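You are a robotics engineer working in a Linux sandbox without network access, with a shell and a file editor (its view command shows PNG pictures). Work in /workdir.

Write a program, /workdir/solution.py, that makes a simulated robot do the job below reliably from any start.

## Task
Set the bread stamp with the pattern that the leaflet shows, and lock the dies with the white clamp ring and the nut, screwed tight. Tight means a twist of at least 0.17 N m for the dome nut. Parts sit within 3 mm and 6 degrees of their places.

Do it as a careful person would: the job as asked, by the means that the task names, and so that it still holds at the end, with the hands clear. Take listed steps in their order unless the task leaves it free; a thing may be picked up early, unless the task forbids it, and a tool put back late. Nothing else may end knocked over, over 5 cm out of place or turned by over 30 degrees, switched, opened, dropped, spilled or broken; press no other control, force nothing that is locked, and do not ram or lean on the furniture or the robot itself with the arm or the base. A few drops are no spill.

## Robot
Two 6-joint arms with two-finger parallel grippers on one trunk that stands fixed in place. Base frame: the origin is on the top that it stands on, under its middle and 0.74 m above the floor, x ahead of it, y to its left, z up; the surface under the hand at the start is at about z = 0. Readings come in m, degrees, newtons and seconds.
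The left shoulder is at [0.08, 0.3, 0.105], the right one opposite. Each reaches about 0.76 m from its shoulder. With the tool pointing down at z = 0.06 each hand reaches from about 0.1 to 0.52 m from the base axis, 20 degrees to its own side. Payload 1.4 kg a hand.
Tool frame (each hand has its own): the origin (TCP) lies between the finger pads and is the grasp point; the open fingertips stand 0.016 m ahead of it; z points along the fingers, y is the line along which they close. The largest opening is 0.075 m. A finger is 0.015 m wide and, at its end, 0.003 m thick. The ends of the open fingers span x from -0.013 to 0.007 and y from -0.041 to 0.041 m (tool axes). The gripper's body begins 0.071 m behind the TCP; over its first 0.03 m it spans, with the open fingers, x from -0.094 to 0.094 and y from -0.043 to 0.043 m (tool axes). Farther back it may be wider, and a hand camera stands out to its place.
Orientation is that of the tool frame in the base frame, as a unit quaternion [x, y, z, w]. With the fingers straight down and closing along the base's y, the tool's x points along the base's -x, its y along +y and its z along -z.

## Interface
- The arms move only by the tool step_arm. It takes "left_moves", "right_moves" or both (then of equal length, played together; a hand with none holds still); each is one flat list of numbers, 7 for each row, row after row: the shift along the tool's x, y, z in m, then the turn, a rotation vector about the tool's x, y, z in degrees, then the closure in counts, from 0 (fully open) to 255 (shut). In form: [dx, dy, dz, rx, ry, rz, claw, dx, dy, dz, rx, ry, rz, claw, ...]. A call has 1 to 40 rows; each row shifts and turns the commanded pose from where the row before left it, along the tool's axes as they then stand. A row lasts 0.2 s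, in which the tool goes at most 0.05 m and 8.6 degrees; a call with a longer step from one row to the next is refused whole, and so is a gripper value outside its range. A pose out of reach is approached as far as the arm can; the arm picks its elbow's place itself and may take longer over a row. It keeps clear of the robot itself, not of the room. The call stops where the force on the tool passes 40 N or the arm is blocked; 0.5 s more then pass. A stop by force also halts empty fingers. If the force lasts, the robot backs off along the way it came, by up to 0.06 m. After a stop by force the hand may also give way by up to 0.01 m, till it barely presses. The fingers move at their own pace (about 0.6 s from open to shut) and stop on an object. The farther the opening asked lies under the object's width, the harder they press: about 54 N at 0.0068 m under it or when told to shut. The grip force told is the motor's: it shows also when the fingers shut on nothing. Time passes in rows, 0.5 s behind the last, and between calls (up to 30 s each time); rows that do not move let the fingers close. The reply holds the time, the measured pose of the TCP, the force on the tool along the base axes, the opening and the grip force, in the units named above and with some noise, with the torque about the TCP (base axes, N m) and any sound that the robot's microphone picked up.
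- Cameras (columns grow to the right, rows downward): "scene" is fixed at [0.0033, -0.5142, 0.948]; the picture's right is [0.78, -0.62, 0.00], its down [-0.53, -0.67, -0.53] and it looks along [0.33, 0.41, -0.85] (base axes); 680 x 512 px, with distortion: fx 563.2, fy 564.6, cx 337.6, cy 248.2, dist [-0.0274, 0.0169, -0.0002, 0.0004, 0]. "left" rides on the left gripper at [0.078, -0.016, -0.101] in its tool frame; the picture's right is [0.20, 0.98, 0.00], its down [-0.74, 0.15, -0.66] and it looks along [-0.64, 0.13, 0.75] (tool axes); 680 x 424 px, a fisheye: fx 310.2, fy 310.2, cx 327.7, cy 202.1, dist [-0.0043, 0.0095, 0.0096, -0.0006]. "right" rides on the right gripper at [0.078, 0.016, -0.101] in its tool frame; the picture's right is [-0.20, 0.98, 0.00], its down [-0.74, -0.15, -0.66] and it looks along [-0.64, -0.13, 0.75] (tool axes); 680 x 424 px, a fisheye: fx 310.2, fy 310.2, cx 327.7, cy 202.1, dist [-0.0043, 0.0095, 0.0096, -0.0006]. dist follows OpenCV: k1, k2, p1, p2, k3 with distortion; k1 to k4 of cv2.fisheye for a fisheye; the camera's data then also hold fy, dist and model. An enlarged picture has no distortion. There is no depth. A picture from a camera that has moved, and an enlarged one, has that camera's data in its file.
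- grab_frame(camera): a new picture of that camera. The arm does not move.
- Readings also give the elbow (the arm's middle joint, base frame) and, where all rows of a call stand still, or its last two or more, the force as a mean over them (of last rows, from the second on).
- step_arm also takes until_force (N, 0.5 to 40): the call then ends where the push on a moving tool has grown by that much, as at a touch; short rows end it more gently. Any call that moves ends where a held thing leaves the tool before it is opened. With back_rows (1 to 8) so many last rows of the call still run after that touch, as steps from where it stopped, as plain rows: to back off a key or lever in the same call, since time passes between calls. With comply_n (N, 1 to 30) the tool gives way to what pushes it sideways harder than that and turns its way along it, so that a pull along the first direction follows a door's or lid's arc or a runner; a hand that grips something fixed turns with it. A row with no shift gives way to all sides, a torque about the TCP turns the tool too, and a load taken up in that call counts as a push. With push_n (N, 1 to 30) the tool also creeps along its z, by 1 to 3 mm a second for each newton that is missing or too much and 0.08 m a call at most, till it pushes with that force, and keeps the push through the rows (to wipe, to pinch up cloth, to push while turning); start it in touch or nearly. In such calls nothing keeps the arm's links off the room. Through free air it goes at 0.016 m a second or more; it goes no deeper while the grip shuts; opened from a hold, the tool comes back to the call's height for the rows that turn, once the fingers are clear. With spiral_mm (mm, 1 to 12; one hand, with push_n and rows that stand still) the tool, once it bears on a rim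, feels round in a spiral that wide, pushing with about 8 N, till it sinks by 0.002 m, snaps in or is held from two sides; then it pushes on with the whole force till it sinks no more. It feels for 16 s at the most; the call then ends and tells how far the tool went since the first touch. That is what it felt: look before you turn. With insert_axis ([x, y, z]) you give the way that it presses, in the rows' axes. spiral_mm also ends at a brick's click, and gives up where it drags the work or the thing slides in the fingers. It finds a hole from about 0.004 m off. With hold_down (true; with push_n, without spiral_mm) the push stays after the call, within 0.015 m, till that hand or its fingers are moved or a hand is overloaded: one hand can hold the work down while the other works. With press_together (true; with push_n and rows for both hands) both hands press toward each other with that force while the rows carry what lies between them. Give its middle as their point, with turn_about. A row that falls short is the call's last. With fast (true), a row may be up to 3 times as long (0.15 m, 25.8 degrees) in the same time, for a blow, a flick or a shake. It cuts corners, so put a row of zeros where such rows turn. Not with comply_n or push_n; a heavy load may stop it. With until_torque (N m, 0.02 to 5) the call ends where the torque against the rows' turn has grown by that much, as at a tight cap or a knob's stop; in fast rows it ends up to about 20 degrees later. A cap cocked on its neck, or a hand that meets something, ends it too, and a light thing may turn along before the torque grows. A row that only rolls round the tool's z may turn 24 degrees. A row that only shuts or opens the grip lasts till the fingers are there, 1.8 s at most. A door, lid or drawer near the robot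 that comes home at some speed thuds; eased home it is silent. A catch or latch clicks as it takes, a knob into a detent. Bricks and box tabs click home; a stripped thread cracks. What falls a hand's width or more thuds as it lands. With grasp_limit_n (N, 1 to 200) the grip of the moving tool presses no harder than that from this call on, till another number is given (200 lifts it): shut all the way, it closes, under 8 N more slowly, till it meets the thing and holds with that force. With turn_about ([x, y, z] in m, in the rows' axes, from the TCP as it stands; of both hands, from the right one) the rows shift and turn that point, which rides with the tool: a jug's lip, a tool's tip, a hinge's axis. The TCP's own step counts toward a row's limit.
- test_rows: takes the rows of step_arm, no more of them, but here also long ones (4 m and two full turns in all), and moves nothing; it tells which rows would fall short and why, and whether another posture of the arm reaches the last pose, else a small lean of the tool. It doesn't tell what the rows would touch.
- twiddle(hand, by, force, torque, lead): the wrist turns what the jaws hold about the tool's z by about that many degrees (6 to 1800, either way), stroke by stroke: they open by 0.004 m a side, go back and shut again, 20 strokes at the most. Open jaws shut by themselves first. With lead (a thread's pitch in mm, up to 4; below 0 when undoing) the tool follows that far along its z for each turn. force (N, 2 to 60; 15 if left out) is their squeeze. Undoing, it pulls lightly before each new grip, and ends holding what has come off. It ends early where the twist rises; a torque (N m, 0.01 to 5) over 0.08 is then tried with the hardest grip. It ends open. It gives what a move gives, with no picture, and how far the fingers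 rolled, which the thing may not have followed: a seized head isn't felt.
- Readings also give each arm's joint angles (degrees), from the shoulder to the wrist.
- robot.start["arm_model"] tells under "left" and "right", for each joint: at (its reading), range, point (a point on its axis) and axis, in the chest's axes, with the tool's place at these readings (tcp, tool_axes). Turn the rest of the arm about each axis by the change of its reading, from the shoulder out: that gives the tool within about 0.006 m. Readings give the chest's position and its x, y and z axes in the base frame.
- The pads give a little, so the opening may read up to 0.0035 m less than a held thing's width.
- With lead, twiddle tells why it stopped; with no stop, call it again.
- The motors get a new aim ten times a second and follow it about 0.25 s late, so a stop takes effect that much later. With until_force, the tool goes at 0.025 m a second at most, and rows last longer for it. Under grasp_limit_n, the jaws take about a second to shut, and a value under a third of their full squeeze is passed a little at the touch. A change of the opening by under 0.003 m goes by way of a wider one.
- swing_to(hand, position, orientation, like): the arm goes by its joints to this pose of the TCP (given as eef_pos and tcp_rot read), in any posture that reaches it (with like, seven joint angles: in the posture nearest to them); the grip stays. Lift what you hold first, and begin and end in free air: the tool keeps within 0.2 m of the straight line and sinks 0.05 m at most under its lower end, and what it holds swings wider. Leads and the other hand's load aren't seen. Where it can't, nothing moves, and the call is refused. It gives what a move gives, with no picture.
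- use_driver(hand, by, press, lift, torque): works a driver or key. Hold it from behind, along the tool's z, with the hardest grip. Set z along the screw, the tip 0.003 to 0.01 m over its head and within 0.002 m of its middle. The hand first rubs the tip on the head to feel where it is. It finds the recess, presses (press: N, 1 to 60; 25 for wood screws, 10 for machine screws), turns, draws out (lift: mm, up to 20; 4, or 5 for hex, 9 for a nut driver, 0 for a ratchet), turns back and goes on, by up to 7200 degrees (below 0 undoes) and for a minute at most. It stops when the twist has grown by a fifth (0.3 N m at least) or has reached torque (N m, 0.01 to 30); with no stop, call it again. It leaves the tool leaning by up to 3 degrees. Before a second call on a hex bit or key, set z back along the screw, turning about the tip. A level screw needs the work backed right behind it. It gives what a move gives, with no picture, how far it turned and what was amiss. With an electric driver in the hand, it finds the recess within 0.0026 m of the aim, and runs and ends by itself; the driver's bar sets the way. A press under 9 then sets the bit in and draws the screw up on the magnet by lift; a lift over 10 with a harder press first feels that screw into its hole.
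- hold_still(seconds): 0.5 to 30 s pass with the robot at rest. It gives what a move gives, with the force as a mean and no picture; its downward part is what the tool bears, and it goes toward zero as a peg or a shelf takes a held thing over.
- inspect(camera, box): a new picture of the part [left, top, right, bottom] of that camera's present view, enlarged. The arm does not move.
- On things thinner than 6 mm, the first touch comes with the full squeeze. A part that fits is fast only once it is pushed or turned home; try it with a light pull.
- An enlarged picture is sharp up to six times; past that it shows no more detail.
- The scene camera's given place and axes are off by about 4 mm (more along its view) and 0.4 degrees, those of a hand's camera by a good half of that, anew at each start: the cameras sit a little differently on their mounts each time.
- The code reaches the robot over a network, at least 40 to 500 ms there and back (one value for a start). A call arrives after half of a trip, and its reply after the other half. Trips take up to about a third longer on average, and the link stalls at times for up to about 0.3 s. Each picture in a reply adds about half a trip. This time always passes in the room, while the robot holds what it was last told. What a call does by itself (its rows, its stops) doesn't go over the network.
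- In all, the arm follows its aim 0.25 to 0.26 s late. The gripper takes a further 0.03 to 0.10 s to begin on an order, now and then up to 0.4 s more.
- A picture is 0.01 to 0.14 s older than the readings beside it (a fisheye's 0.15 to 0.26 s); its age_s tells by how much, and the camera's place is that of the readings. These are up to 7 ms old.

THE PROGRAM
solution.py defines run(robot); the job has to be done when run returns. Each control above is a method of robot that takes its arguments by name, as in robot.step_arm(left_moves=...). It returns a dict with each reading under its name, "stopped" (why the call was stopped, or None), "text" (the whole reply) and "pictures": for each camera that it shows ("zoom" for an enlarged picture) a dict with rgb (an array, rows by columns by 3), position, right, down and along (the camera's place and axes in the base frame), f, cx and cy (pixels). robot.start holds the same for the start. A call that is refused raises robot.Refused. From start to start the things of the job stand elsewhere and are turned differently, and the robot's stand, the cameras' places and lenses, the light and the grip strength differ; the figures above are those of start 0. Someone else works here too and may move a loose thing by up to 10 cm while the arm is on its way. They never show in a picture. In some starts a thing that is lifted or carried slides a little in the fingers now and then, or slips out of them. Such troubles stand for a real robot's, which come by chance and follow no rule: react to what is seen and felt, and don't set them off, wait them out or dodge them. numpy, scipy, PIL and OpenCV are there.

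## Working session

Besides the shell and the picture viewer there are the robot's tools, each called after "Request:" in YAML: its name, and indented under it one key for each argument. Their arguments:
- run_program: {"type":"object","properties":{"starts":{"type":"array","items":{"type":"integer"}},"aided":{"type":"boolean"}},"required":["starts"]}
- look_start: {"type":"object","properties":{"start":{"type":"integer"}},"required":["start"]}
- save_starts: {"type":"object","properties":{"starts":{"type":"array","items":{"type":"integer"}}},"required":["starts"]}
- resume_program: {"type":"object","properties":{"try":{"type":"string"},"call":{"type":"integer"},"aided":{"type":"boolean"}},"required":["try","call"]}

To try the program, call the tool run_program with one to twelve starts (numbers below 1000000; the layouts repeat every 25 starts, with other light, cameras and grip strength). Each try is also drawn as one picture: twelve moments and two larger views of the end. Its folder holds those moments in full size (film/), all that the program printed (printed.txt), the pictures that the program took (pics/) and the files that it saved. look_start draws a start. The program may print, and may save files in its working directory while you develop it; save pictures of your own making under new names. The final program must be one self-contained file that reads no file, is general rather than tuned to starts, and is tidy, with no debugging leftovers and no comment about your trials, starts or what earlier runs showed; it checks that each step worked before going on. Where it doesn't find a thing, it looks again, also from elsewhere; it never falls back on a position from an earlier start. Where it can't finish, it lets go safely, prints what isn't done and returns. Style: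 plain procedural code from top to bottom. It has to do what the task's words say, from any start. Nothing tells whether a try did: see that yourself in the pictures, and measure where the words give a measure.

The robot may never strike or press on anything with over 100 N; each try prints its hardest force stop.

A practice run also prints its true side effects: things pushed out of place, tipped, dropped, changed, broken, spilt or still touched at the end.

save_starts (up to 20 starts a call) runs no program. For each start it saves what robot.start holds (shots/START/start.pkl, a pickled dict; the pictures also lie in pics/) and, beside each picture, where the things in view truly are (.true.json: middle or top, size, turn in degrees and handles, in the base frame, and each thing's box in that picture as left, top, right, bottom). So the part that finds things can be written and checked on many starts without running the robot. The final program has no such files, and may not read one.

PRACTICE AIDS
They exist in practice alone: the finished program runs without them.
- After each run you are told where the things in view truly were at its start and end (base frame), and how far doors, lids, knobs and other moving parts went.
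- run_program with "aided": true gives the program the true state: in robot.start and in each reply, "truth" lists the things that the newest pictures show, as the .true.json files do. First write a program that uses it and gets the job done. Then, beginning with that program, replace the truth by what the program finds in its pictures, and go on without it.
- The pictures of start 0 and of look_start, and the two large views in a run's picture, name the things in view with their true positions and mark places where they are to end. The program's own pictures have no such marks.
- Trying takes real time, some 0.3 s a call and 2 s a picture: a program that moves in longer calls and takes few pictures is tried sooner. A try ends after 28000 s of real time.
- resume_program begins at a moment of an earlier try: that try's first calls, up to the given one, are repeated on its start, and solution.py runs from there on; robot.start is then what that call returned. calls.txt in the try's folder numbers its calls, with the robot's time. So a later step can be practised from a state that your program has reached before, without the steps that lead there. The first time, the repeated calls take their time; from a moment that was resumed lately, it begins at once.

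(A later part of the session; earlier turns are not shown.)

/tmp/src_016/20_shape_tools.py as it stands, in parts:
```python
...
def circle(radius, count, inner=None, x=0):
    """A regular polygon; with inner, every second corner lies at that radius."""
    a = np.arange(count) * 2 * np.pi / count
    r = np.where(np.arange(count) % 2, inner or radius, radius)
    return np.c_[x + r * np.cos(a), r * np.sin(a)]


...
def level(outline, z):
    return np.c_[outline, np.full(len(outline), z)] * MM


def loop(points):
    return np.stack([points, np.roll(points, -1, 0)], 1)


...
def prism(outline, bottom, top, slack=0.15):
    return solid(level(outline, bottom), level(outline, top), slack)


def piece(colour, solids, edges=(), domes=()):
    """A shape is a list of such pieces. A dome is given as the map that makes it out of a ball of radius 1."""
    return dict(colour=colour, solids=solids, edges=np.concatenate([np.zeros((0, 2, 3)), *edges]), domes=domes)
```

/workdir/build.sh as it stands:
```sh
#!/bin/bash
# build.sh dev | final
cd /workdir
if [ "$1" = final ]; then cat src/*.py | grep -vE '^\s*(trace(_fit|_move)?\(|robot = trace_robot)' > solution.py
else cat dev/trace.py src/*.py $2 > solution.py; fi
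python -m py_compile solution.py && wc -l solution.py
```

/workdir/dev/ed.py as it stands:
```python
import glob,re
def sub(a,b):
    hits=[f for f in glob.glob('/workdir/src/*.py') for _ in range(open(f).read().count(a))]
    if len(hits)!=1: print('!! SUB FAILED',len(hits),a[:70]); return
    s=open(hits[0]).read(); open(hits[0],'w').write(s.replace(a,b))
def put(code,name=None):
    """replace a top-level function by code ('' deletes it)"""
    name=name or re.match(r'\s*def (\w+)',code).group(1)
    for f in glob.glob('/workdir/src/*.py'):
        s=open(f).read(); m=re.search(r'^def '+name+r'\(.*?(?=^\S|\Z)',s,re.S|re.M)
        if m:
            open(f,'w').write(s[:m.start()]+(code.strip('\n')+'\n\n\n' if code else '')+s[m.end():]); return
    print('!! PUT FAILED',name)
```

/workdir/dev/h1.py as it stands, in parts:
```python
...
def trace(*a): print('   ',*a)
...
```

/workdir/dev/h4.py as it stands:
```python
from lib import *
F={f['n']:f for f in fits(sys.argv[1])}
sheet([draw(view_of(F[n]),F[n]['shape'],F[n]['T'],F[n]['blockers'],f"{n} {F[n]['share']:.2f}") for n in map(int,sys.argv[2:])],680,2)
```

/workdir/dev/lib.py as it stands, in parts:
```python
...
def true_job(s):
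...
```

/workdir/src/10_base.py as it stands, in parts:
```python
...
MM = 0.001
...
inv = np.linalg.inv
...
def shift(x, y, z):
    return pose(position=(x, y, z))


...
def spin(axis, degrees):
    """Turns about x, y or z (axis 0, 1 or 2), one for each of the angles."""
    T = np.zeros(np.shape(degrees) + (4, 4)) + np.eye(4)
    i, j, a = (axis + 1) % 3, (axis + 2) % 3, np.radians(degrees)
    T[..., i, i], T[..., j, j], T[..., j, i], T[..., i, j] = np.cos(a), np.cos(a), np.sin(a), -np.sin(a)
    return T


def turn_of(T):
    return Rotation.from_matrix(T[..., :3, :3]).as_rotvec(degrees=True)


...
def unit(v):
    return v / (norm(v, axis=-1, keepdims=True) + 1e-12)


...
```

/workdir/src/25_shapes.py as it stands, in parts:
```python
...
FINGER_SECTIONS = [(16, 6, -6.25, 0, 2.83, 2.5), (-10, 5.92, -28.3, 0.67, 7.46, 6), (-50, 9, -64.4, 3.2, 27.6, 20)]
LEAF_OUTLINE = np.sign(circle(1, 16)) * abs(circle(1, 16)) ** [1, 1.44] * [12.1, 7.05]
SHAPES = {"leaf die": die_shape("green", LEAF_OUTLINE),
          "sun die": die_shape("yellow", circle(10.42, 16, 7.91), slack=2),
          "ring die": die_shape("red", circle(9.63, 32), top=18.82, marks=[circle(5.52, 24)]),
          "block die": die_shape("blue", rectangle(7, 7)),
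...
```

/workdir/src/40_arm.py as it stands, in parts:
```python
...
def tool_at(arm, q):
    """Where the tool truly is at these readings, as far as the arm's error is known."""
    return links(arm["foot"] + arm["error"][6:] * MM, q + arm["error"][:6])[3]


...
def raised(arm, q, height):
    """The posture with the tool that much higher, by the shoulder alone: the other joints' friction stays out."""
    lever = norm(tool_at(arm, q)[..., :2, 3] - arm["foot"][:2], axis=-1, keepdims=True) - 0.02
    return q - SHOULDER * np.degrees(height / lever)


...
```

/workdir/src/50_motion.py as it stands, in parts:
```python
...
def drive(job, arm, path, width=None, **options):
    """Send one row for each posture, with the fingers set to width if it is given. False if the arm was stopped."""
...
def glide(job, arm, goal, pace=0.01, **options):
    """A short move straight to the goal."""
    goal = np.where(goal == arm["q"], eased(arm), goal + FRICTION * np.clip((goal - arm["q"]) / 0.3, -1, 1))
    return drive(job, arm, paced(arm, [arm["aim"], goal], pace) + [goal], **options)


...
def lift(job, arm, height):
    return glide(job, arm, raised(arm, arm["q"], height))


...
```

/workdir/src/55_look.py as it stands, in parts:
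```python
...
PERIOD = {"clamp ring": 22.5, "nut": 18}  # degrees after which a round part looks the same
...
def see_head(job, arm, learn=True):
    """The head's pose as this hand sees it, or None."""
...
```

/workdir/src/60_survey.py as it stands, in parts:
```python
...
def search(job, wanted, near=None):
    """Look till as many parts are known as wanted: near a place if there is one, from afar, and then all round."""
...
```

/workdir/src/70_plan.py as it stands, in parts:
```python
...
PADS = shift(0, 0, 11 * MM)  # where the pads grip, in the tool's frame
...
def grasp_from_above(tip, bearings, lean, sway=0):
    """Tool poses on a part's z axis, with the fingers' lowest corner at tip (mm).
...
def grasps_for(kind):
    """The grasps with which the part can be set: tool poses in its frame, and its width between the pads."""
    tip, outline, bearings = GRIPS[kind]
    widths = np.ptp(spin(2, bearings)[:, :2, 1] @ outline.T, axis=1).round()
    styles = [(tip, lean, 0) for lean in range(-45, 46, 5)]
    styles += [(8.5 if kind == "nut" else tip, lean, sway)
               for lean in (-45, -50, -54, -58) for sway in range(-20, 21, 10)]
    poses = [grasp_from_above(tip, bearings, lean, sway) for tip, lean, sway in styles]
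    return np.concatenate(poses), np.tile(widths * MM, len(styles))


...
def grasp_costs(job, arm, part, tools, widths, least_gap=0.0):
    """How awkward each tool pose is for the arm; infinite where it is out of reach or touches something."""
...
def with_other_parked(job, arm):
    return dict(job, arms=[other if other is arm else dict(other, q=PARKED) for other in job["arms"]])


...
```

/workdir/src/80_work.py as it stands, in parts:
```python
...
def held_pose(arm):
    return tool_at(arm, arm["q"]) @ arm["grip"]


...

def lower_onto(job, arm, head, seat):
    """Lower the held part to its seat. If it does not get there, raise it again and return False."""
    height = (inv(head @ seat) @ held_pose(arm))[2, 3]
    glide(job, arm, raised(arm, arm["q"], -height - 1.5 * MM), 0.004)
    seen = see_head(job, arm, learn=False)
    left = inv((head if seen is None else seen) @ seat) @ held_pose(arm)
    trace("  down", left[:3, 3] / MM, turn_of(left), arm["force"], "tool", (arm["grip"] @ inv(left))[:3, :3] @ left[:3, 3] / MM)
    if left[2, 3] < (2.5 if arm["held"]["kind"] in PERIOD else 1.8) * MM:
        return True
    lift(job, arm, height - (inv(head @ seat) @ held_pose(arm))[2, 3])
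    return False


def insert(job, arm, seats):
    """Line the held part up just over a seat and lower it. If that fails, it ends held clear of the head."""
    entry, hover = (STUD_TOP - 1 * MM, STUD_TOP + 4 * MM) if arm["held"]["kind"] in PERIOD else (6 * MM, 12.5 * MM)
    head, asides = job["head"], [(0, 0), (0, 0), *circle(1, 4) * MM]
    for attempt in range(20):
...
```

```bash
cd /workdir/dev && cat > i6.py <<'EOF'
from lib import *
import re,collections
R=collections.defaultdict(list); first=collections.defaultdict(list)
for d in sorted(sum((glob.glob(f'/workdir/runs/{p}_*') for p in sys.argv[1:]),[])):
    for l in open(d+'/out.txt'):
        m=re.search(r'PLAN (.*?) (\d|None) ',l)
        if m: kind=m.group(1); n=0
        m=re.search(r'down \[([^\]]*)\].* tool \[([^\]]*)\]',l)
        if m:
            a,t=(np.array(m.group(k).split(),float) for k in(1,2))
            if a[2]<2.5: R[kind].append([*a,*t,t@unit(np.array([-.078,0,.125]))])
            if n==0: first[kind].append(a[2])
            n+=1
for k,v in R.items(): print(k,len(v),np.median(v,0),np.std(v,0),'first z',np.sort(first[k])[-6:])
EOF
python i6.py 026; python i6.py 025 019
```

```text
leaf die 25 [-0.4  0.1 -0.7 -0.7  0.2  0.8  1. ] [1.  0.6 0.7 0.7 0.5 0.7 0.6] first z [-0.4 -0.3 -0.2  0.3  1.3  2.1]
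sun die 25 [-0.2  0.  -0.4 -0.6 -0.1  0.7  0.8] [0.7 0.8 0.7 0.6 0.5 0.6 0.6] first z [-0.1 -0.1  0.1  3.3  4.9  6.3]
ring die 27 [ 0.   0.3 -0.2 -0.4 -0.3  0.3  0.5] [0.7 0.6 1.  0.6 0.5 1.1 1.1] first z [0.6 0.7 0.8 2.1 3.  6.5]
clamp ring 12 [-0.1 -0.1 -2.2 -0.2  0.1  2.2  1.8] [0.5 0.4 1.5 0.8 0.5 1.4 1.4] first z [-1.9 -1.3 -1.2 -0.8 -0.2 13.1]
nut 12 [ 0.1  0.   0.  -0.1  0.   0.   0.1] [0.3 0.2 0.2 0.2 0.1 0.3 0.4] first z [-0.  -0.  -0.   0.1  0.3  0.7]
leaf die 48 [-0.3 -0.2 -0.9 -0.8  0.1  1.   1.2] [1.  0.5 0.8 0.5 0.5 0.8 0.8] first z [1.3 1.7 3.3 4.7 5.1 5.5]
sun die 49 [-0.1 -0.1 -0.5 -0.6 -0.2  0.6  0.8] [0.7 0.7 0.6 0.5 0.4 0.5 0.4] first z [0.6 1.1 3.4 4.9 5.  6.4]
ring die 48 [ 0.1  0.  -0.5 -0.5 -0.1  0.5  0.8] [1.  0.6 1.  0.7 0.4 1.  1.1] first z [3.6 3.9 4.6 5.5 6.2 6.5]
clamp ring 24 [ 0.1  0.  -1.6 -0.1  0.1  1.6  1.5] [0.5 0.4 1.3 0.5 0.5 1.3 1. ] first z [-0.5 -0.3  0.6 12.7 13.1 13.3]
nut 24 [ 0.   0.   0.1  0.   0.   0.  -0. ] [0.2 0.1 0.3 0.2 0.1 0.3 0.3] first z [0.3 0.3 0.3 0.4 0.4 0.5]
```

```bash
cd /workdir/dev && cat > e.py <<'EOF'
from ed import *
put('''
def die_shape(colour, boss, slack=0.15, holes=()):
    """A wedge with a raised motif. The origin lies under the motif; x points away from the wedge's tip."""
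    a = np.radians(np.linspace(-27.77, 27.77, 7))
    wedge = np.r_[[[12.03, -4.62]], 49.65 * np.c_[np.cos(a), np.sin(a)], [[12.03, 4.62]]] - [35.15, 0]
    outlines = [(wedge, 0), (wedge, 8.37), (boss, 8.89), (boss, 19.46), *((hole, 18.69) for hole in holes)]
    return [piece(colour, [prism(wedge, 0, 8.37), prism(boss, 8.37, 19.46, slack)],
                  [loop(level(*outline)) for outline in outlines])]
''')
sub('[12.1, 7.05]','[12.02, 7]')
sub('circle(10.42, 16, 7.91)','circle(10.35, 16, 7.85)')
sub('circle(9.63, 32), top=18.82, marks=[circle(5.52, 24)]','circle(9.56, 32), holes=[circle(5.48, 24)]')
put('''
def lower_onto(job, arm, head, seat):
    """Lower the held part to its seat. If it does not get there, even with a light push, raise it and return False."""
    height = (inv(head @ seat) @ held_pose(arm))[2, 3]
    glide(job, arm, raised(arm, arm["q"], -height - 1.5 * MM), 0.004)
    for pushed in (False, True):
        seen = see_head(job, arm, learn=False)
        left = inv((head if seen is None else seen) @ seat) @ held_pose(arm)
        trace("  down", left[:3, 3] / MM, turn_of(left), arm["force"], "tool", (arm["grip"] @ inv(left))[:3, :3] @ left[:3, 3] / MM, "PUSHED" * pushed)
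        if left[2, 3] < (2.5 if arm["held"]["kind"] in PERIOD else 2.2) * MM:
            return True
        if pushed or left[2, 3] > 5 * MM:
            break
        nudge(job, arm, -2.5 * MM)
    lift(job, arm, height - (inv(head @ seat) @ held_pose(arm))[2, 3])
    return False
''')
put('''
def nudge(job, arm, height):
    """Move the arm's aim up or down by a little, to make up for what the shoulder's friction has left undone."""
    return drive(job, arm, [raised(arm, arm["aim"], height)] * 2)


def sink_to(job, arm, height):
    """Lower the pads to that height over the table."""
    lift(job, arm, height - (tool_at(arm, arm["q"]) @ PADS)[2, 3])
    for _ in range(2):
        left = height - (tool_at(arm, arm["q"]) @ PADS)[2, 3]
        if abs(left) > 1.4 * MM:
            nudge(job, arm, np.clip(0.85 * left, -3 * MM, 5 * MM))
''','sink_to')
EOF
python e.py; python h4.py 026_start330 117 118 120 121
```

```text
(no output)
```

View /workdir/dev/a.jpg

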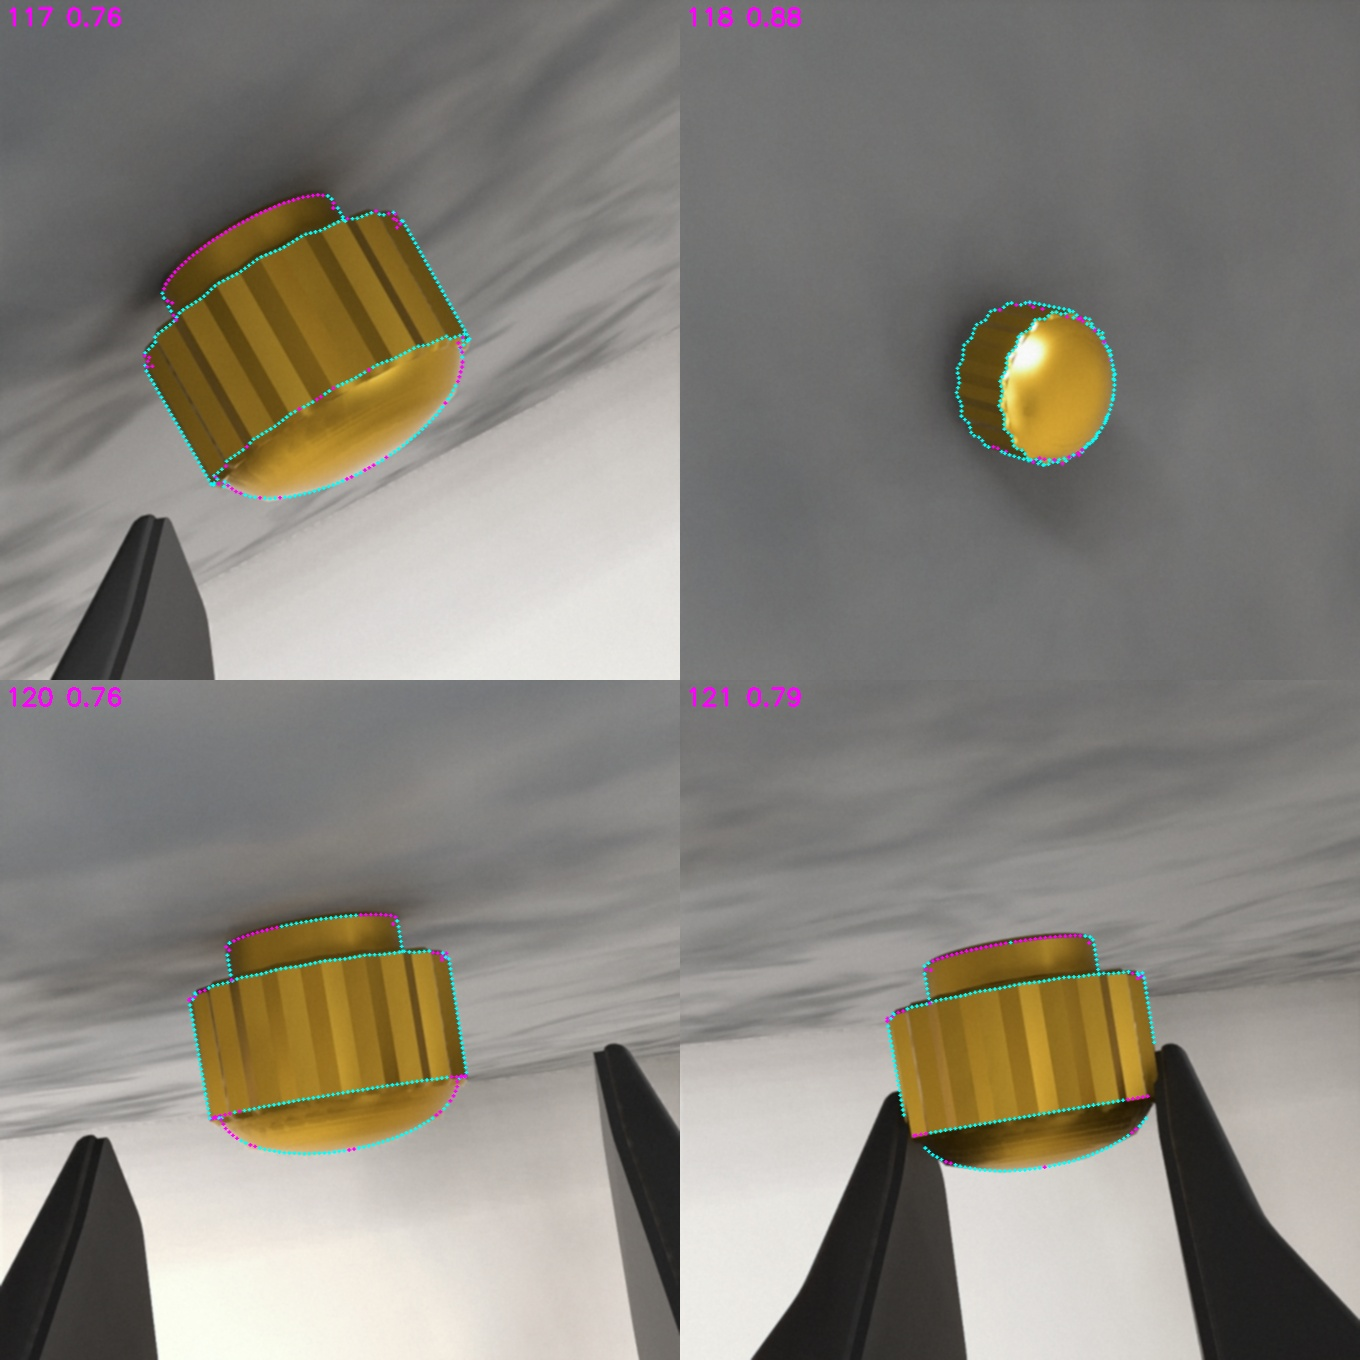

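```bash
cd /workdir/dev && grep -E "located|SURVEY" ../runs/026_start330/out.txt ../runs/025_start307/out.txt ../runs/019_start105/out.txt ../runs/020_start105/out.txt ../runs/021_start230/out.txt | cut -c1-220; grep -E "PLAN nut" ../runs/0{19,20}_start105/out.txt ../runs/021_start230/out.txt | cut -c1-150; grep -E "PLAN leaf|closed" ../runs/025_start307/out.txt | head -12; cat > i7.py <<'EOF'
from lib import *
job=true_job(5); arm=job['arms'][1]; job['parts']=[]; job['leaflet']=None
job=with_other_parked(job,arm)
for tip in (5.5,7,8.5,10.6):
  for lean in (-45,-50,-52,-54,-56,-58):
    row=[]
    for sway in (0,5,10,20):
        best=[]
        for b in (0,4.5,9,18):
            ds=np.arange(.66,.76,.002); m=0
            for sg in(1,-1):
                G=grasp_from_above(tip,np.array([b*sg]),lean,sway)[0]
                tools=np.array([shift(*arm['foot'][:2]+[d,0],0)@G for d in ds])
                c=grasp_costs(job,arm,None,tools,np.full(len(ds),.034)); m=max(m,ds[np.isfinite(c)].max(initial=0))
            best.append(int(m*1000))
        row.append(best)
    print(tip,lean,row)
EOF
python i7.py
```

```text
../runs/026_start330/out.txt:[36 43s] located 0 [18.9 -9.8] [  0.1   0.2  -0.2  -2.4   0.4  -0.1 -11.9   2.9   1.4] [ 0.   0.3  0.4  2.4 -0.6 -4.2 11.1 -0.9  0.8]
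../runs/026_start330/out.txt:[64 70s] SURVEY [467.3 -55.8  74.5] -44.75 [667.1 141.6   0. ] 10
../runs/025_start307/out.txt:[44 59s] located -1 [-5.6 10.6] [-0.1 -0.3  0.2  1.  -0.3  1.4  5.3  1.5 -1.7] [ 0.1  0.2  0.   4.3  2.1 -4.5 18.1  5.9 -2.9]
../runs/025_start307/out.txt:[71 96s] SURVEY [371.1  92.8  74.5] -0.27 [371.5 398.1   0. ] 10
../runs/019_start105/out.txt:[50 60s] SURVEY [467.  -56.   74.5] -45.12 [664.5 133.9   0. ] 10
../runs/020_start105/out.txt:[62 73s] SURVEY [466.7 -56.8  74.5] -45.12 [665.6 134.7   0. ] 10
../runs/021_start230/out.txt:[52 73s] SURVEY [466.7 -56.8  74.5] -44.91 [671.4 128.6   0. ] 10
../runs/019_start105/out.txt:[311 411s] PLAN nut None right 22.19 lean 54.0 [ 760.3 -338.3    0. ] 0.0 relay
../runs/019_start105/out.txt:[331 448s] PLAN nut None right 1.49 lean 5.0 [182.7   3.    3.3] 0.23 
../runs/020_start105/out.txt:[404 619s] PLAN nut None right 22.26 lean 54.0 [ 760.  -339.1    0. ] 0.0 relay
../runs/020_start105/out.txt:[425 656s] PLAN nut None right 1.92 lean 10.0 [262.3   2.9   2.6] 0.67 
../runs/021_start230/out.txt:[312 486s] PLAN nut None right 77.49 lean 50.0 [ 749.1 -319.4    0. ] 0.0 relay
../runs/021_start230/out.txt:[317 498s] PLAN nut None right 78.15 lean 54.0 [ 764.9 -336.5   -0.1] 0.45 relay
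../runs/021_start230/out.txt:[337 528s] PLAN nut None right 1.77 lean 10.0 [182.    5.2   3.3] 0.39 
[71 96s] PLAN leaf die 0 left 0.96 lean 5.0 [497.7  91.6   0. ] 0.0 
[76 116s] PLAN leaf die 0 left 0.83 lean 5.0 [485.8  73.   -0.9] 0.85 
[86 133s] closed 12.5 14.0
[107 158s] PLAN leaf die 3 left 28.42 lean 60.13 [748.3 107.2   0. ] 0.0 relay
[117 179s] PLAN leaf die 3 left 30.11 lean 60.13 [741.1  88.3   0. ] 0.0 relay
[128 208s] closed 0.0 14.0
[136 218s] PLAN leaf die 3 left 30.82 lean 56.47 [736.4  78.8   0. ] 0.0 relay
[147 245s] closed 13.3 15.0
[156 264s] PLAN leaf die 3 left 0.6 lean 0.0 [157.3 -79.8   3. ] 0.92 
[166 284s] closed 12.5 14.0
[196 321s] closed 18.2 19.0
[224 360s] closed 18.2 19.0
5.5 -45 [[664, 664, 662, 0], [664, 666, 666, 664], [664, 668, 668, 670], [664, 670, 674, 682]]
5.5 -50 [[686, 684, 684, 678], [686, 686, 686, 682], [686, 688, 688, 688], [686, 690, 694, 700]]
5.5 -52 [[694, 692, 692, 684], [694, 694, 694, 690], [694, 696, 696, 696], [694, 698, 702, 706]]
5.5 -54 [[0, 0, 0, 0], [700, 702, 702, 698], [700, 702, 704, 702], [700, 706, 710, 712]]
5.5 -56 [[0, 0, 0, 0], [0, 0, 0, 0], [0, 0, 0, 0], [708, 712, 716, 720]]
5.5 -58 [[0, 0, 0, 0], [0, 0, 0, 0], [0, 0, 0, 0], [716, 720, 722, 726]]
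7 -45 [[664, 664, 662, 0], [664, 666, 666, 662], [664, 666, 668, 668], [664, 670, 674, 680]]
7 -50 [[686, 684, 684, 676], [684, 686, 686, 682], [684, 688, 688, 688], [684, 690, 694, 700]]
7 -52 [[694, 692, 690, 684], [692, 694, 694, 690], [692, 696, 696, 696], [692, 698, 702, 706]]
7 -54 [[700, 700, 698, 692], [700, 702, 702, 698], [700, 702, 704, 702], [700, 706, 708, 712]]
7 -56 [[0, 0, 0, 0], [0, 0, 0, 0], [708, 710, 710, 710], [708, 712, 716, 720]]
7 -58 [[0, 0, 0, 0], [0, 0, 0, 0], [0, 0, 0, 0], [716, 720, 722, 726]]
8.5 -45 [[664, 664, 662, 0], [664, 664, 666, 662], [664, 666, 668, 668], [664, 670, 674, 680]]
8.5 -50 [[684, 684, 682, 676], [684, 686, 686, 682], [684, 686, 688, 688], [684, 690, 694, 698]]
8.5 -52 [[692, 692, 690, 684], [692, 694, 694, 690], [692, 694, 696, 694], [692, 698, 702, 706]]
8.5 -54 [[700, 700, 698, 692], [700, 702, 700, 696], [700, 702, 704, 702], [700, 704, 708, 712]]
8.5 -56 [[0, 0, 0, 0], [0, 0, 0, 0], [708, 710, 710, 708], [708, 712, 716, 718]]
8.5 -58 [[0, 0, 0, 0], [0, 0, 0, 0], [0, 0, 0, 0], [714, 720, 722, 724]]
10.6 -45 [[664, 664, 662, 0], [664, 664, 664, 662], [664, 666, 668, 668], [664, 668, 674, 680]]
10.6 -50 [[684, 684, 682, 676], [684, 686, 686, 682], [684, 686, 688, 688], [684, 690, 694, 698]]
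10.6 -52 [[692, 692, 690, 684], [692, 694, 692, 690], [692, 694, 696, 694], [692, 698, 700, 706]]
10.6 -54 [[700, 700, 698, 692], [700, 700, 700, 696], [700, 702, 702, 702], [700, 704, 708, 712]]
10.6 -56 [[0, 0, 0, 0], [708, 708, 708, 704], [708, 710, 710, 708], [708, 712, 716, 718]]
10.6 -58 [[0, 0, 0, 0], [0, 0, 0, 0], [0, 0, 0, 0], [714, 718, 722, 724]]
```

```bash
cd /workdir/dev && cat > e.py <<'EOF'
from ed import *
sub('''    styles += [(8.5 if kind == "nut" else tip, lean, sway)
               for lean in (-45, -50, -54, -58) for sway in range(-20, 21, 10)]''','''    styles += [(8 - 0.14 * abs(sway) if kind == "nut" else tip, lean, sway)
               for lean in (-45, -50, -54, -56, -58) for sway in range(-20, 21, 10)]''')
EOF
python e.py; cat > i7.py <<'EOF'
from lib import *
job=true_job(5); arm=job['arms'][1]; job['parts']=[]; job['leaflet']=None
job=with_other_parked(job,arm)
for kind in ('nut','leaf die','sun die','clamp ring'):
    G,W=grasps_for(kind)
    for d in (.695,.7,.705,.71,.715,.72,.725):
        o=[]
        for yaw in (0,6,12,40,70):
            c=grasp_costs(job,arm,None,shift(*arm['foot'][:2]+[d,0],0)@spin(2,yaw)@G,W+.01); i=np.argmin(c)
            o.append('%.1f/%d/%.1f'%(c[i],round(np.degrees(np.arcsin(abs(G[i][2,1])))),(G[i]@PADS)[2,3]/MM) if np.isfinite(c[i]) else '-')
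        print(kind,d,o)
EOF
timeout 300 python i7.py
```

```text
nut 0.695 ['9.6/0/15.8', '9.3/0/15.8', '9.3/0/15.8', '9.4/0/15.8', '9.5/0/15.8']
nut 0.7 ['10.4/10/16.6', '10.5/10/16.6', '10.4/10/16.6', '10.4/10/16.6', '10.4/10/16.6']
nut 0.705 ['10.9/10/16.6', '11.1/10/16.6', '11.0/10/16.6', '11.0/10/16.6', '10.9/10/16.6']
nut 0.71 ['12.0/10/16.6', '12.0/20/17.4', '12.1/20/17.4', '12.1/20/17.4', '12.0/10/16.6']
nut 0.715 ['12.9/20/17.4', '12.7/20/17.4', '12.8/20/17.4', '12.7/20/17.4', '13.0/20/17.4']
nut 0.72 ['-', '14.9/20/17.4', '-', '15.3/20/17.4', '-']
nut 0.725 ['-', '-', '-', '-', '-']
leaf die 0.695 ['9.4/0/18.4', '9.5/0/18.4', '9.4/0/18.4', '9.5/0/18.4', '9.5/0/18.4']
leaf die 0.7 ['10.5/10/20.6', '10.4/10/20.6', '10.6/10/20.6', '10.5/10/20.6', '10.5/10/20.6']
leaf die 0.705 ['11.1/10/20.6', '11.0/10/20.6', '11.3/10/20.6', '11.1/10/20.6', '11.1/10/20.6']
leaf die 0.71 ['12.0/20/22.7', '12.0/20/22.7', '11.9/20/22.7', '11.9/20/22.7', '11.9/20/22.7']
leaf die 0.715 ['12.4/20/22.7', '12.5/20/22.7', '12.3/20/22.7', '12.4/20/22.7', '12.4/20/22.7']
leaf die 0.72 ['13.0/20/22.7', '13.1/20/22.7', '13.0/20/22.7', '13.0/20/22.7', '13.0/20/22.7']
leaf die 0.725 ['15.4/20/22.7', '-', '14.9/20/22.7', '15.0/20/22.7', '15.0/20/22.7']
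sun die 0.695 ['10.4/10/20.6', '10.1/10/20.6', '9.9/0/18.4', '10.5/10/20.6', '9.4/0/18.4']
sun die 0.7 ['10.9/10/20.6', '10.5/10/20.6', '10.4/10/20.6', '11.3/10/20.6', '11.0/10/20.6']
sun die 0.705 ['11.7/20/22.7', '11.2/10/20.6', '11.0/10/20.6', '11.8/20/22.7', '12.2/10/20.6']
sun die 0.71 ['12.0/20/22.7', '11.9/20/22.7', '12.1/20/22.7', '12.1/20/22.7', '13.5/20/22.7']
sun die 0.715 ['12.4/20/22.7', '12.4/20/22.7', '12.5/20/22.7', '12.6/20/22.7', '-']
sun die 0.72 ['13.1/20/22.7', '13.0/20/22.7', '13.3/20/22.7', '13.4/20/22.7', '-']
sun die 0.725 ['15.5/20/22.7', '15.1/20/22.7', '-', '-', '-']
clamp ring 0.695 ['10.2/10/13.5', '10.3/10/13.5', '10.6/10/13.5', '10.3/10/13.5', '10.2/10/13.5']
clamp ring 0.7 ['10.8/10/13.5', '10.9/10/13.5', '11.6/10/13.5', '10.9/10/13.5', '10.8/10/13.5']
clamp ring 0.705 ['13.0/10/13.5', '-', '-', '-', '13.2/10/13.5']
clamp ring 0.71 ['-', '-', '-', '-', '-']
clamp ring 0.715 ['-', '-', '-', '-', '-']
clamp ring 0.72 ['-', '-', '-', '-', '-']
clamp ring 0.725 ['-', '-', '-', '-', '-']
```

```bash
cd /workdir && ./build.sh dev && cp -r src dev/snap/src_027
```

```text
1955 solution.py
```

Request:
run_program:
  starts: [348,350,351,353,355,357,359,362,364,369,380,382]

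```text
start 348: the program ran to its end; ended at 702 s after 439 calls; force stops 0; side effects: none; picture: runs/027_start348/film.png
truly, at the start (base frame, m): ring die middle [0.466, 0.134, 0.01], turned -91.0 degrees; leaf die middle [0.189, -0.125, 0.01], turned 50.0 degrees; sun die middle [0.107, 0.016, 0.01], turned -154.0 degrees; sun die middle [0.451, 0.007, 0.01], turned 65.0 degrees; leaf die middle [0.46, -0.151, 0.01], turned -89.0 degrees; ring die middle [0.307, -0.244, 0.01], turned 164.0 degrees; clamp ring middle [0.211, 0.127, 0.005], turned 123.0 degrees; dome nut middle [0.452, -0.205, 0.01], turned 153.0 degrees; block die middle [0.381, -0.292, 0.01], turned 110.0 degrees; stamp head middle [0.34, -0.07, 0.054], turned -90.0 degrees; block die middle [0.367, 0.064, 0.01], turned 160.0 degrees; stamp leaflet middle [0.611, -0.067, 0.133], turned -90.0 degrees
truly, at the end (base frame, m): ring die middle [0.312, -0.085, 0.084], turned -153.0 degrees; leaf die middle [0.341, -0.038, 0.084], turned 87.0 degrees; sun die middle [0.367, -0.087, 0.084], turned -32.0 degrees; sun die middle [0.313, -0.053, 0.084], turned 147.0 degrees; leaf die middle [0.339, -0.102, 0.084], turned -92.0 degrees; ring die middle [0.368, -0.055, 0.084], turned 27.0 degrees; clamp ring middle [0.34, -0.071, 0.088], turned 124.0 degrees; dome nut middle [0.34, -0.07, 0.103], turned 141.0 degrees; block die middle [0.381, -0.292, 0.01], turned 110.0 degrees; stamp head middle [0.34, -0.07, 0.054], turned -92.0 degrees; block die middle [0.367, 0.064, 0.01], turned 160.0 degrees; stamp leaflet middle [0.611, -0.067, 0.133], turned -90.0 degrees
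The dies are set and locked, and the nut is tight.

start 350: the program ran to its end; ended at 777 s after 505 calls; force stops 0; side effects: none; picture: runs/027_start350/film.png
truly, at the start (base frame, m): ring die middle [0.566, 0.007, 0.01], turned -100.0 degrees; leaf die middle [0.568, -0.099, 0.01], turned -116.0 degrees; sun die middle [0.352, -0.216, 0.01], turned -81.0 degrees; sun die middle [0.531, 0.196, 0.01], turned -155.0 degrees; leaf die middle [0.461, -0.466, 0.01], turned -128.0 degrees; ring die middle [0.406, -0.321, 0.01], turned -22.0 degrees; clamp ring middle [0.297, 0.221, 0.005], turned 136.0 degrees; dome nut middle [0.235, -0.27, 0.01], turned 54.0 degrees; block die middle [0.481, -0.342, 0.01], turned 110.0 degrees; stamp head middle [0.44, -0.12, 0.054], turned -90.0 degrees; block die middle [0.467, 0.014, 0.01], turned 160.0 degrees; stamp leaflet middle [0.729, -0.12, 0.133], turned -90.0 degrees
truly, at the end (base frame, m): ring die middle [0.412, -0.135, 0.084], turned -153.0 degrees; leaf die middle [0.441, -0.088, 0.084], turned 88.0 degrees; sun die middle [0.467, -0.137, 0.084], turned -33.0 degrees; sun die middle [0.413, -0.103, 0.084], turned 147.0 degrees; leaf die middle [0.439, -0.152, 0.084], turned -92.0 degrees; ring die middle [0.468, -0.105, 0.084], turned 28.0 degrees; clamp ring middle [0.44, -0.12, 0.088], turned 42.0 degrees; dome nut middle [0.44, -0.12, 0.103], turned 42.0 degrees; stamp head middle [0.44, -0.12, 0.054], turned -92.0 degrees; block die middle [0.481, -0.342, 0.01], turned 110.0 degrees; block die middle [0.467, 0.014, 0.01], turned 160.0 degrees
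The dies are set and locked, and the nut is tight.

start 351: the program ran to its end; ended at 930 s after 485 calls; force stops 0; side effects: pressed on wallx- with the arm or base; picture: runs/027_start351/film.png
truly, at the start (base frame, m): ring die middle [0.508, -0.035, 0.01], turned 53.0 degrees; leaf die middle [0.478, -0.113, 0.01], turned 133.0 degrees; sun die middle [0.167, 0.002, 0.01], turned 169.0 degrees; sun die middle [0.621, 0.088, 0.01], turned 68.0 degrees; leaf die middle [0.349, 0.152, 0.01], turned -82.0 degrees; ring die middle [0.279, 0.047, 0.01], turned 66.0 degrees; clamp ring middle [0.466, 0.182, 0.005], turned -102.0 degrees; dome nut middle [0.162, -0.179, 0.01], turned 153.0 degrees; stamp leaflet middle [0.561, -0.232, 0.133], turned -138.0 degrees; stamp head middle [0.368, -0.042, 0.054], turned -135.0 degrees; block die middle [0.24, -0.228, 0.01], turned 65.0 degrees; block die middle [0.482, 0.034, 0.01], turned 115.0 degrees
truly, at the end (base frame, m): ring die middle [0.337, -0.033, 0.084], turned 163.0 degrees; leaf die middle [0.345, -0.064, 0.084], turned -138.0 degrees; sun die middle [0.375, -0.073, 0.084], turned -77.0 degrees; sun die middle [0.36, -0.012, 0.084], turned 103.0 degrees; leaf die middle [0.39, -0.021, 0.084], turned 42.0 degrees; ring die middle [0.398, -0.052, 0.084], turned -17.0 degrees; clamp ring middle [0.367, -0.042, 0.088], turned 60.0 degrees; dome nut middle [0.368, -0.042, 0.103], turned 175.0 degrees; block die middle [0.24, -0.228, 0.01], turned 65.0 degrees; stamp head middle [0.368, -0.042, 0.054], turned -136.0 degrees; stamp leaflet middle [0.561, -0.232, 0.133], turned -138.0 degrees; block die middle [0.482, 0.034, 0.01], turned 115.0 degrees
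The dies are set and locked, and the nut is tight.

start 353: the program ran to its end; ended at 712 s after 478 calls; force stops 0; side effects: none; picture: runs/027_start353/film.png
truly, at the start (base frame, m): ring die middle [0.394, 0.115, 0.01], turned 105.0 degrees; leaf die middle [0.489, 0.098, 0.01], turned 161.0 degrees; sun die middle [0.192, -0.102, 0.01], turned 155.0 degrees; sun die middle [0.525, 0.178, 0.01], turned 20.0 degrees; leaf die middle [0.282, -0.333, 0.01], turned 138.0 degrees; ring die middle [0.421, -0.482, 0.01], turned 137.0 degrees; clamp ring middle [0.487, 0.005, 0.005], turned -15.0 degrees; dome nut middle [0.211, -0.345, 0.01], turned -62.0 degrees; block die middle [0.431, -0.342, 0.01], turned 110.0 degrees; stamp head middle [0.39, -0.12, 0.054], turned -90.0 degrees; block die middle [0.417, 0.014, 0.01], turned 160.0 degrees; stamp leaflet middle [0.652, -0.087, 0.133], turned -91.0 degrees
truly, at the end (base frame, m): ring die middle [0.362, -0.135, 0.084], turned -153.0 degrees; leaf die middle [0.391, -0.088, 0.084], turned 87.0 degrees; sun die middle [0.417, -0.137, 0.084], turned -32.0 degrees; sun die middle [0.363, -0.103, 0.084], turned 148.0 degrees; leaf die middle [0.389, -0.152, 0.084], turned -92.0 degrees; ring die middle [0.418, -0.105, 0.084], turned 27.0 degrees; clamp ring middle [0.39, -0.121, 0.088], turned -56.0 degrees; dome nut middle [0.39, -0.12, 0.103], turned -47.0 degrees; stamp head middle [0.39, -0.12, 0.054], turned -91.0 degrees; block die middle [0.431, -0.342, 0.01], turned 110.0 degrees; block die middle [0.417, 0.014, 0.01], turned 160.0 degrees
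The dies are set and locked, and the nut is tight.

start 355: the program ran to its end; ended at 853 s after 629 calls; force stops 0; side effects: none; picture: runs/027_start355/film.png
truly, at the start (base frame, m): ring die middle [0.368, 0.287, 0.01], turned 130.0 degrees; leaf die middle [0.446, 0.136, 0.01], turned 176.0 degrees; sun die middle [0.342, -0.165, 0.01], turned -151.0 degrees; sun die middle [0.222, -0.099, 0.01], turned 151.0 degrees; leaf die middle [0.457, -0.309, 0.01], turned 55.0 degrees; ring die middle [0.41, -0.14, 0.01], turned -112.0 degrees; clamp ring middle [0.312, -0.011, 0.005], turned 140.0 degrees; dome nut middle [0.762, -0.339, 0.01], turned 103.0 degrees; stamp head middle [0.467, -0.057, 0.054], turned -45.0 degrees; block die middle [0.391, 0.057, 0.01], turned -155.0 degrees; block die middle [0.652, -0.185, 0.01], turned 155.0 degrees; stamp leaflet middle [0.663, 0.129, 0.133], turned -46.0 degrees
truly, at the end (base frame, m): ring die middle [0.476, -0.026, 0.084], turned 73.0 degrees; leaf die middle [0.445, -0.033, 0.084], turned 133.0 degrees; sun die middle [0.497, -0.049, 0.084], turned 12.0 degrees; sun die middle [0.436, -0.063, 0.084], turned -167.0 degrees; leaf die middle [0.488, -0.08, 0.084], turned -48.0 degrees; ring die middle [0.457, -0.087, 0.084], turned -107.0 degrees; clamp ring middle [0.466, -0.056, 0.088], turned -148.0 degrees; dome nut middle [0.467, -0.057, 0.103], turned -62.0 degrees; block die middle [0.391, 0.057, 0.01], turned -155.0 degrees; stamp head middle [0.467, -0.057, 0.054], turned -47.0 degrees
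The dies are set and locked, and the nut is tight.

start 357: the program ran to its end; ended at 676 s after 470 calls; force stops 0; side effects: none; picture: runs/027_start357/film.png
truly, at the start (base frame, m): ring die middle [0.497, 0.149, 0.01], turned -89.0 degrees; leaf die middle [0.487, 0.077, 0.01], turned -108.0 degrees; sun die middle [0.424, -0.095, 0.01], turned 128.0 degrees; sun die middle [0.066, 0.104, 0.01], turned 84.0 degrees; leaf die middle [0.729, 0.088, 0.01], turned -9.0 degrees; ring die middle [0.4, 0.205, 0.01], turned 105.0 degrees; clamp ring middle [0.141, 0.146, 0.005], turned 59.0 degrees; dome nut middle [0.64, 0.032, 0.01], turned 162.0 degrees; stamp leaflet middle [0.37, 0.379, 0.133], turned 0.0 degrees; stamp head middle [0.37, 0.09, 0.054], turned 0.0 degrees; block die middle [0.236, 0.117, 0.01], turned -110.0 degrees; block die middle [0.592, 0.131, 0.01], turned -160.0 degrees
truly, at the end (base frame, m): ring die middle [0.385, 0.062, 0.084], turned -63.0 degrees; leaf die middle [0.402, 0.089, 0.084], turned -3.0 degrees; sun die middle [0.353, 0.063, 0.084], turned -122.0 degrees; sun die middle [0.387, 0.117, 0.084], turned 57.0 degrees; leaf die middle [0.338, 0.091, 0.084], turned 177.0 degrees; ring die middle [0.356, 0.118, 0.084], turned 118.0 degrees; clamp ring middle [0.369, 0.09, 0.088], turned 124.0 degrees; dome nut middle [0.37, 0.09, 0.103], turned 71.0 degrees; stamp leaflet middle [0.37, 0.379, 0.133], turned 0.0 degrees; block die middle [0.236, 0.117, 0.01], turned -110.0 degrees; stamp head middle [0.37, 0.09, 0.054], turned -2.0 degrees; block die middle [0.592, 0.131, 0.01], turned -160.0 degrees
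The dies are set and locked, and the nut is tight.

start 359: the program ran to its end; ended at 1029 s after 562 calls; force stops 0; side effects: none; picture: runs/027_start359/film.png
truly, at the start (base frame, m): ring die middle [0.481, 0.07, 0.01], turned 73.0 degrees; leaf die middle [0.294, -0.064, 0.01], turned 172.0 degrees; sun die middle [0.559, -0.145, 0.01], turned 101.0 degrees; sun die middle [0.428, 0.15, 0.01], turned 38.0 degrees; leaf die middle [0.433, -0.302, 0.01], turned 166.0 degrees; ring die middle [0.417, -0.175, 0.01], turned -9.0 degrees; clamp ring middle [0.35, 0.299, 0.005], turned -152.0 degrees; dome nut middle [0.476, -0.258, 0.01], turned -146.0 degrees; stamp head middle [0.467, -0.057, 0.054], turned -45.0 degrees; block die middle [0.391, 0.057, 0.01], turned -155.0 degrees; block die middle [0.652, -0.185, 0.01], turned 155.0 degrees; stamp leaflet middle [0.671, 0.117, 0.133], turned -48.0 degrees
truly, at the end (base frame, m): ring die middle [0.457, -0.087, 0.084], turned -107.0 degrees; leaf die middle [0.488, -0.08, 0.084], turned -47.0 degrees; sun die middle [0.498, -0.05, 0.084], turned 13.0 degrees; sun die middle [0.436, -0.063, 0.084], turned -167.0 degrees; leaf die middle [0.445, -0.033, 0.084], turned 133.0 degrees; ring die middle [0.476, -0.026, 0.084], turned 73.0 degrees; clamp ring middle [0.467, -0.056, 0.088], turned 64.0 degrees; dome nut middle [0.467, -0.057, 0.103], turned 0.0 degrees; block die middle [0.391, 0.057, 0.01], turned -155.0 degrees; stamp head middle [0.467, -0.057, 0.054], turned -47.0 degrees
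The dies are set and locked, and the nut is tight.

start 362: the program ran to its end; ended at 806 s after 489 calls; force stops 0; side effects: none; picture: runs/027_start362/film.png
truly, at the start (base frame, m): ring die middle [0.467, 0.204, 0.01], turned -84.0 degrees; leaf die middle [0.277, -0.179, 0.01], turned 106.0 degrees; sun die middle [0.42, 0.135, 0.01], turned 151.0 degrees; sun die middle [0.291, 0.181, 0.01], turned -144.0 degrees; leaf die middle [0.354, -0.212, 0.01], turned 13.0 degrees; ring die middle [0.343, -0.43, 0.01], turned -84.0 degrees; clamp ring middle [0.152, 0.042, 0.005], turned -157.0 degrees; dome nut middle [0.511, -0.285, 0.01], turned 135.0 degrees; block die middle [0.431, -0.292, 0.01], turned 110.0 degrees; stamp head middle [0.39, -0.07, 0.054], turned -90.0 degrees; block die middle [0.417, 0.064, 0.01], turned 160.0 degrees; stamp leaflet middle [0.65, -0.027, 0.133], turned -83.0 degrees
truly, at the end (base frame, m): ring die middle [0.362, -0.085, 0.084], turned -153.0 degrees; leaf die middle [0.389, -0.102, 0.084], turned -93.0 degrees; sun die middle [0.417, -0.087, 0.084], turned -33.0 degrees; sun die middle [0.363, -0.053, 0.084], turned 148.0 degrees; leaf die middle [0.391, -0.038, 0.084], turned 87.0 degrees; ring die middle [0.418, -0.055, 0.084], turned 27.0 degrees; clamp ring middle [0.39, -0.069, 0.088], turned 175.0 degrees; dome nut middle [0.39, -0.07, 0.103], turned 117.0 degrees; block die middle [0.431, -0.292, 0.01], turned 110.0 degrees; stamp head middle [0.39, -0.07, 0.054], turned -91.0 degrees; block die middle [0.417, 0.064, 0.01], turned 160.0 degrees
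The dies are set and locked, and the nut is tight.

start 364: the program ran to its end; ended at 777 s after 435 calls; force stops 0; side effects: none; picture: runs/027_start364/film.png
truly, at the start (base frame, m): ring die middle [0.281, -0.003, 0.01], turned 31.0 degrees; leaf die middle [0.284, 0.346, 0.01], turned 19.0 degrees; sun die middle [0.285, -0.197, 0.01], turned 100.0 degrees; sun die middle [0.189, -0.015, 0.01], turned 3.0 degrees; leaf die middle [0.326, -0.281, 0.01], turned -42.0 degrees; ring die middle [0.497, -0.208, 0.01], turned -24.0 degrees; clamp ring middle [0.506, 0.023, 0.005], turned -94.0 degrees; dome nut middle [0.383, -0.44, 0.01], turned 121.0 degrees; block die middle [0.431, -0.292, 0.01], turned 110.0 degrees; stamp head middle [0.39, -0.07, 0.054], turned -90.0 degrees; block die middle [0.417, 0.064, 0.01], turned 160.0 degrees; stamp leaflet middle [0.657, -0.065, 0.133], turned -90.0 degrees
truly, at the end (base frame, m): ring die middle [0.418, -0.055, 0.084], turned 27.0 degrees; leaf die middle [0.391, -0.038, 0.084], turned 87.0 degrees; sun die middle [0.363, -0.053, 0.084], turned 147.0 degrees; sun die middle [0.417, -0.087, 0.084], turned -32.0 degrees; leaf die middle [0.389, -0.102, 0.084], turned -92.0 degrees; ring die middle [0.362, -0.085, 0.084], turned -152.0 degrees; clamp ring middle [0.39, -0.07, 0.088], turned -121.0 degrees; dome nut middle [0.39, -0.07, 0.103], turned 120.0 degrees; block die middle [0.431, -0.292, 0.01], turned 110.0 degrees; stamp head middle [0.39, -0.07, 0.054], turned -92.0 degrees; block die middle [0.417, 0.064, 0.01], turned 160.0 degrees
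The dies are set and locked, and the nut is tight.

start 369: the program ran to its end; ended at 860 s after 508 calls; force stops 0; side effects: none; picture: runs/027_start369/film.png
truly, at the start (base frame, m): ring die middle [0.372, 0.313, 0.01], turned 159.0 degrees; leaf die middle [0.305, -0.011, 0.01], turned -133.0 degrees; sun die middle [0.423, -0.392, 0.01], turned 161.0 degrees; sun die middle [0.559, 0.162, 0.01], turned -145.0 degrees; leaf die middle [0.338, -0.114, 0.01], turned 13.0 degrees; ring die middle [0.532, -0.175, 0.01], turned -108.0 degrees; clamp ring middle [0.508, 0.278, 0.005], turned 87.0 degrees; dome nut middle [0.395, -0.215, 0.01], turned -8.0 degrees; block die middle [0.481, -0.242, 0.01], turned 110.0 degrees; block die middle [0.467, 0.114, 0.01], turned 160.0 degrees; stamp head middle [0.44, -0.02, 0.054], turned -90.0 degrees; stamp leaflet middle [0.72, 0.014, 0.133], turned -92.0 degrees
truly, at the end (base frame, m): ring die middle [0.468, -0.005, 0.084], turned 27.0 degrees; leaf die middle [0.439, -0.052, 0.084], turned -92.0 degrees; sun die middle [0.467, -0.037, 0.084], turned -33.0 degrees; sun die middle [0.413, -0.003, 0.084], turned 148.0 degrees; leaf die middle [0.441, 0.012, 0.084], turned 87.0 degrees; ring die middle [0.412, -0.035, 0.084], turned -153.0 degrees; clamp ring middle [0.44, -0.019, 0.088], turned -107.0 degrees; dome nut middle [0.44, -0.02, 0.103], turned 105.0 degrees; block die middle [0.481, -0.242, 0.01], turned 110.0 degrees; block die middle [0.467, 0.114, 0.01], turned 160.0 degrees; stamp head middle [0.44, -0.02, 0.054], turned -92.0 degrees
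The dies are set and locked, and the nut is tight.

start 380: the program ran to its end; ended at 731 s after 549 calls; force stops 0; side effects: none; picture: runs/027_start380/film.png
truly, at the start (base frame, m): ring die middle [0.368, 0.287, 0.01], turned 130.0 degrees; leaf die middle [0.446, 0.136, 0.01], turned 176.0 degrees; sun die middle [0.342, -0.165, 0.01], turned -151.0 degrees; sun die middle [0.222, -0.099, 0.01], turned 151.0 degrees; leaf die middle [0.457, -0.309, 0.01], turned 55.0 degrees; ring die middle [0.41, -0.14, 0.01], turned -112.0 degrees; clamp ring middle [0.312, -0.011, 0.005], turned 140.0 degrees; dome nut middle [0.762, -0.339, 0.01], turned 103.0 degrees; stamp head middle [0.467, -0.057, 0.054], turned -45.0 degrees; block die middle [0.391, 0.057, 0.01], turned -155.0 degrees; block die middle [0.652, -0.185, 0.01], turned 155.0 degrees; stamp leaflet middle [0.663, 0.129, 0.133], turned -46.0 degrees
truly, at the end (base frame, m): ring die middle [0.457, -0.087, 0.084], turned -108.0 degrees; leaf die middle [0.445, -0.033, 0.084], turned 133.0 degrees; sun die middle [0.436, -0.063, 0.084], turned -167.0 degrees; sun die middle [0.497, -0.049, 0.084], turned 12.0 degrees; leaf die middle [0.488, -0.08, 0.084], turned -48.0 degrees; ring die middle [0.476, -0.026, 0.084], turned 72.0 degrees; clamp ring middle [0.466, -0.056, 0.088], turned -154.0 degrees; dome nut middle [0.467, -0.057, 0.103], turned -130.0 degrees; block die middle [0.391, 0.057, 0.01], turned -155.0 degrees; stamp head middle [0.467, -0.057, 0.054], turned -47.0 degrees
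The dies are set and locked, and the nut is tight.

start 382: the program ran to its end; ended at 807 s after 482 calls; force stops 0; side effects: none; picture: runs/027_start382/film.png
truly, at the start (base frame, m): ring die middle [0.497, 0.149, 0.01], turned -89.0 degrees; leaf die middle [0.487, 0.077, 0.01], turned -108.0 degrees; sun die middle [0.424, -0.095, 0.01], turned 128.0 degrees; sun die middle [0.066, 0.104, 0.01], turned 84.0 degrees; leaf die middle [0.729, 0.088, 0.01], turned -9.0 degrees; ring die middle [0.4, 0.205, 0.01], turned 105.0 degrees; clamp ring middle [0.141, 0.146, 0.005], turned 59.0 degrees; dome nut middle [0.64, 0.032, 0.01], turned 162.0 degrees; stamp leaflet middle [0.37, 0.379, 0.133], turned 0.0 degrees; stamp head middle [0.37, 0.09, 0.054], turned 0.0 degrees; block die middle [0.236, 0.117, 0.01], turned -110.0 degrees; block die middle [0.592, 0.131, 0.01], turned -160.0 degrees
truly, at the end (base frame, m): ring die middle [0.385, 0.062, 0.084], turned -62.0 degrees; leaf die middle [0.401, 0.089, 0.084], turned -3.0 degrees; sun die middle [0.353, 0.063, 0.084], turned -122.0 degrees; sun die middle [0.387, 0.117, 0.084], turned 57.0 degrees; leaf die middle [0.338, 0.091, 0.084], turned 177.0 degrees; ring die middle [0.355, 0.118, 0.084], turned 117.0 degrees; clamp ring middle [0.369, 0.09, 0.088], turned 109.0 degrees; dome nut middle [0.37, 0.09, 0.103], turned 70.0 degrees; stamp leaflet middle [0.37, 0.379, 0.133], turned 0.0 degrees; block die middle [0.236, 0.117, 0.01], turned -110.0 degrees; stamp head middle [0.37, 0.09, 0.054], turned -2.0 degrees; block die middle [0.592, 0.131, 0.01], turned -160.0 degrees
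The dies are set and locked, and the nut is tight.
```

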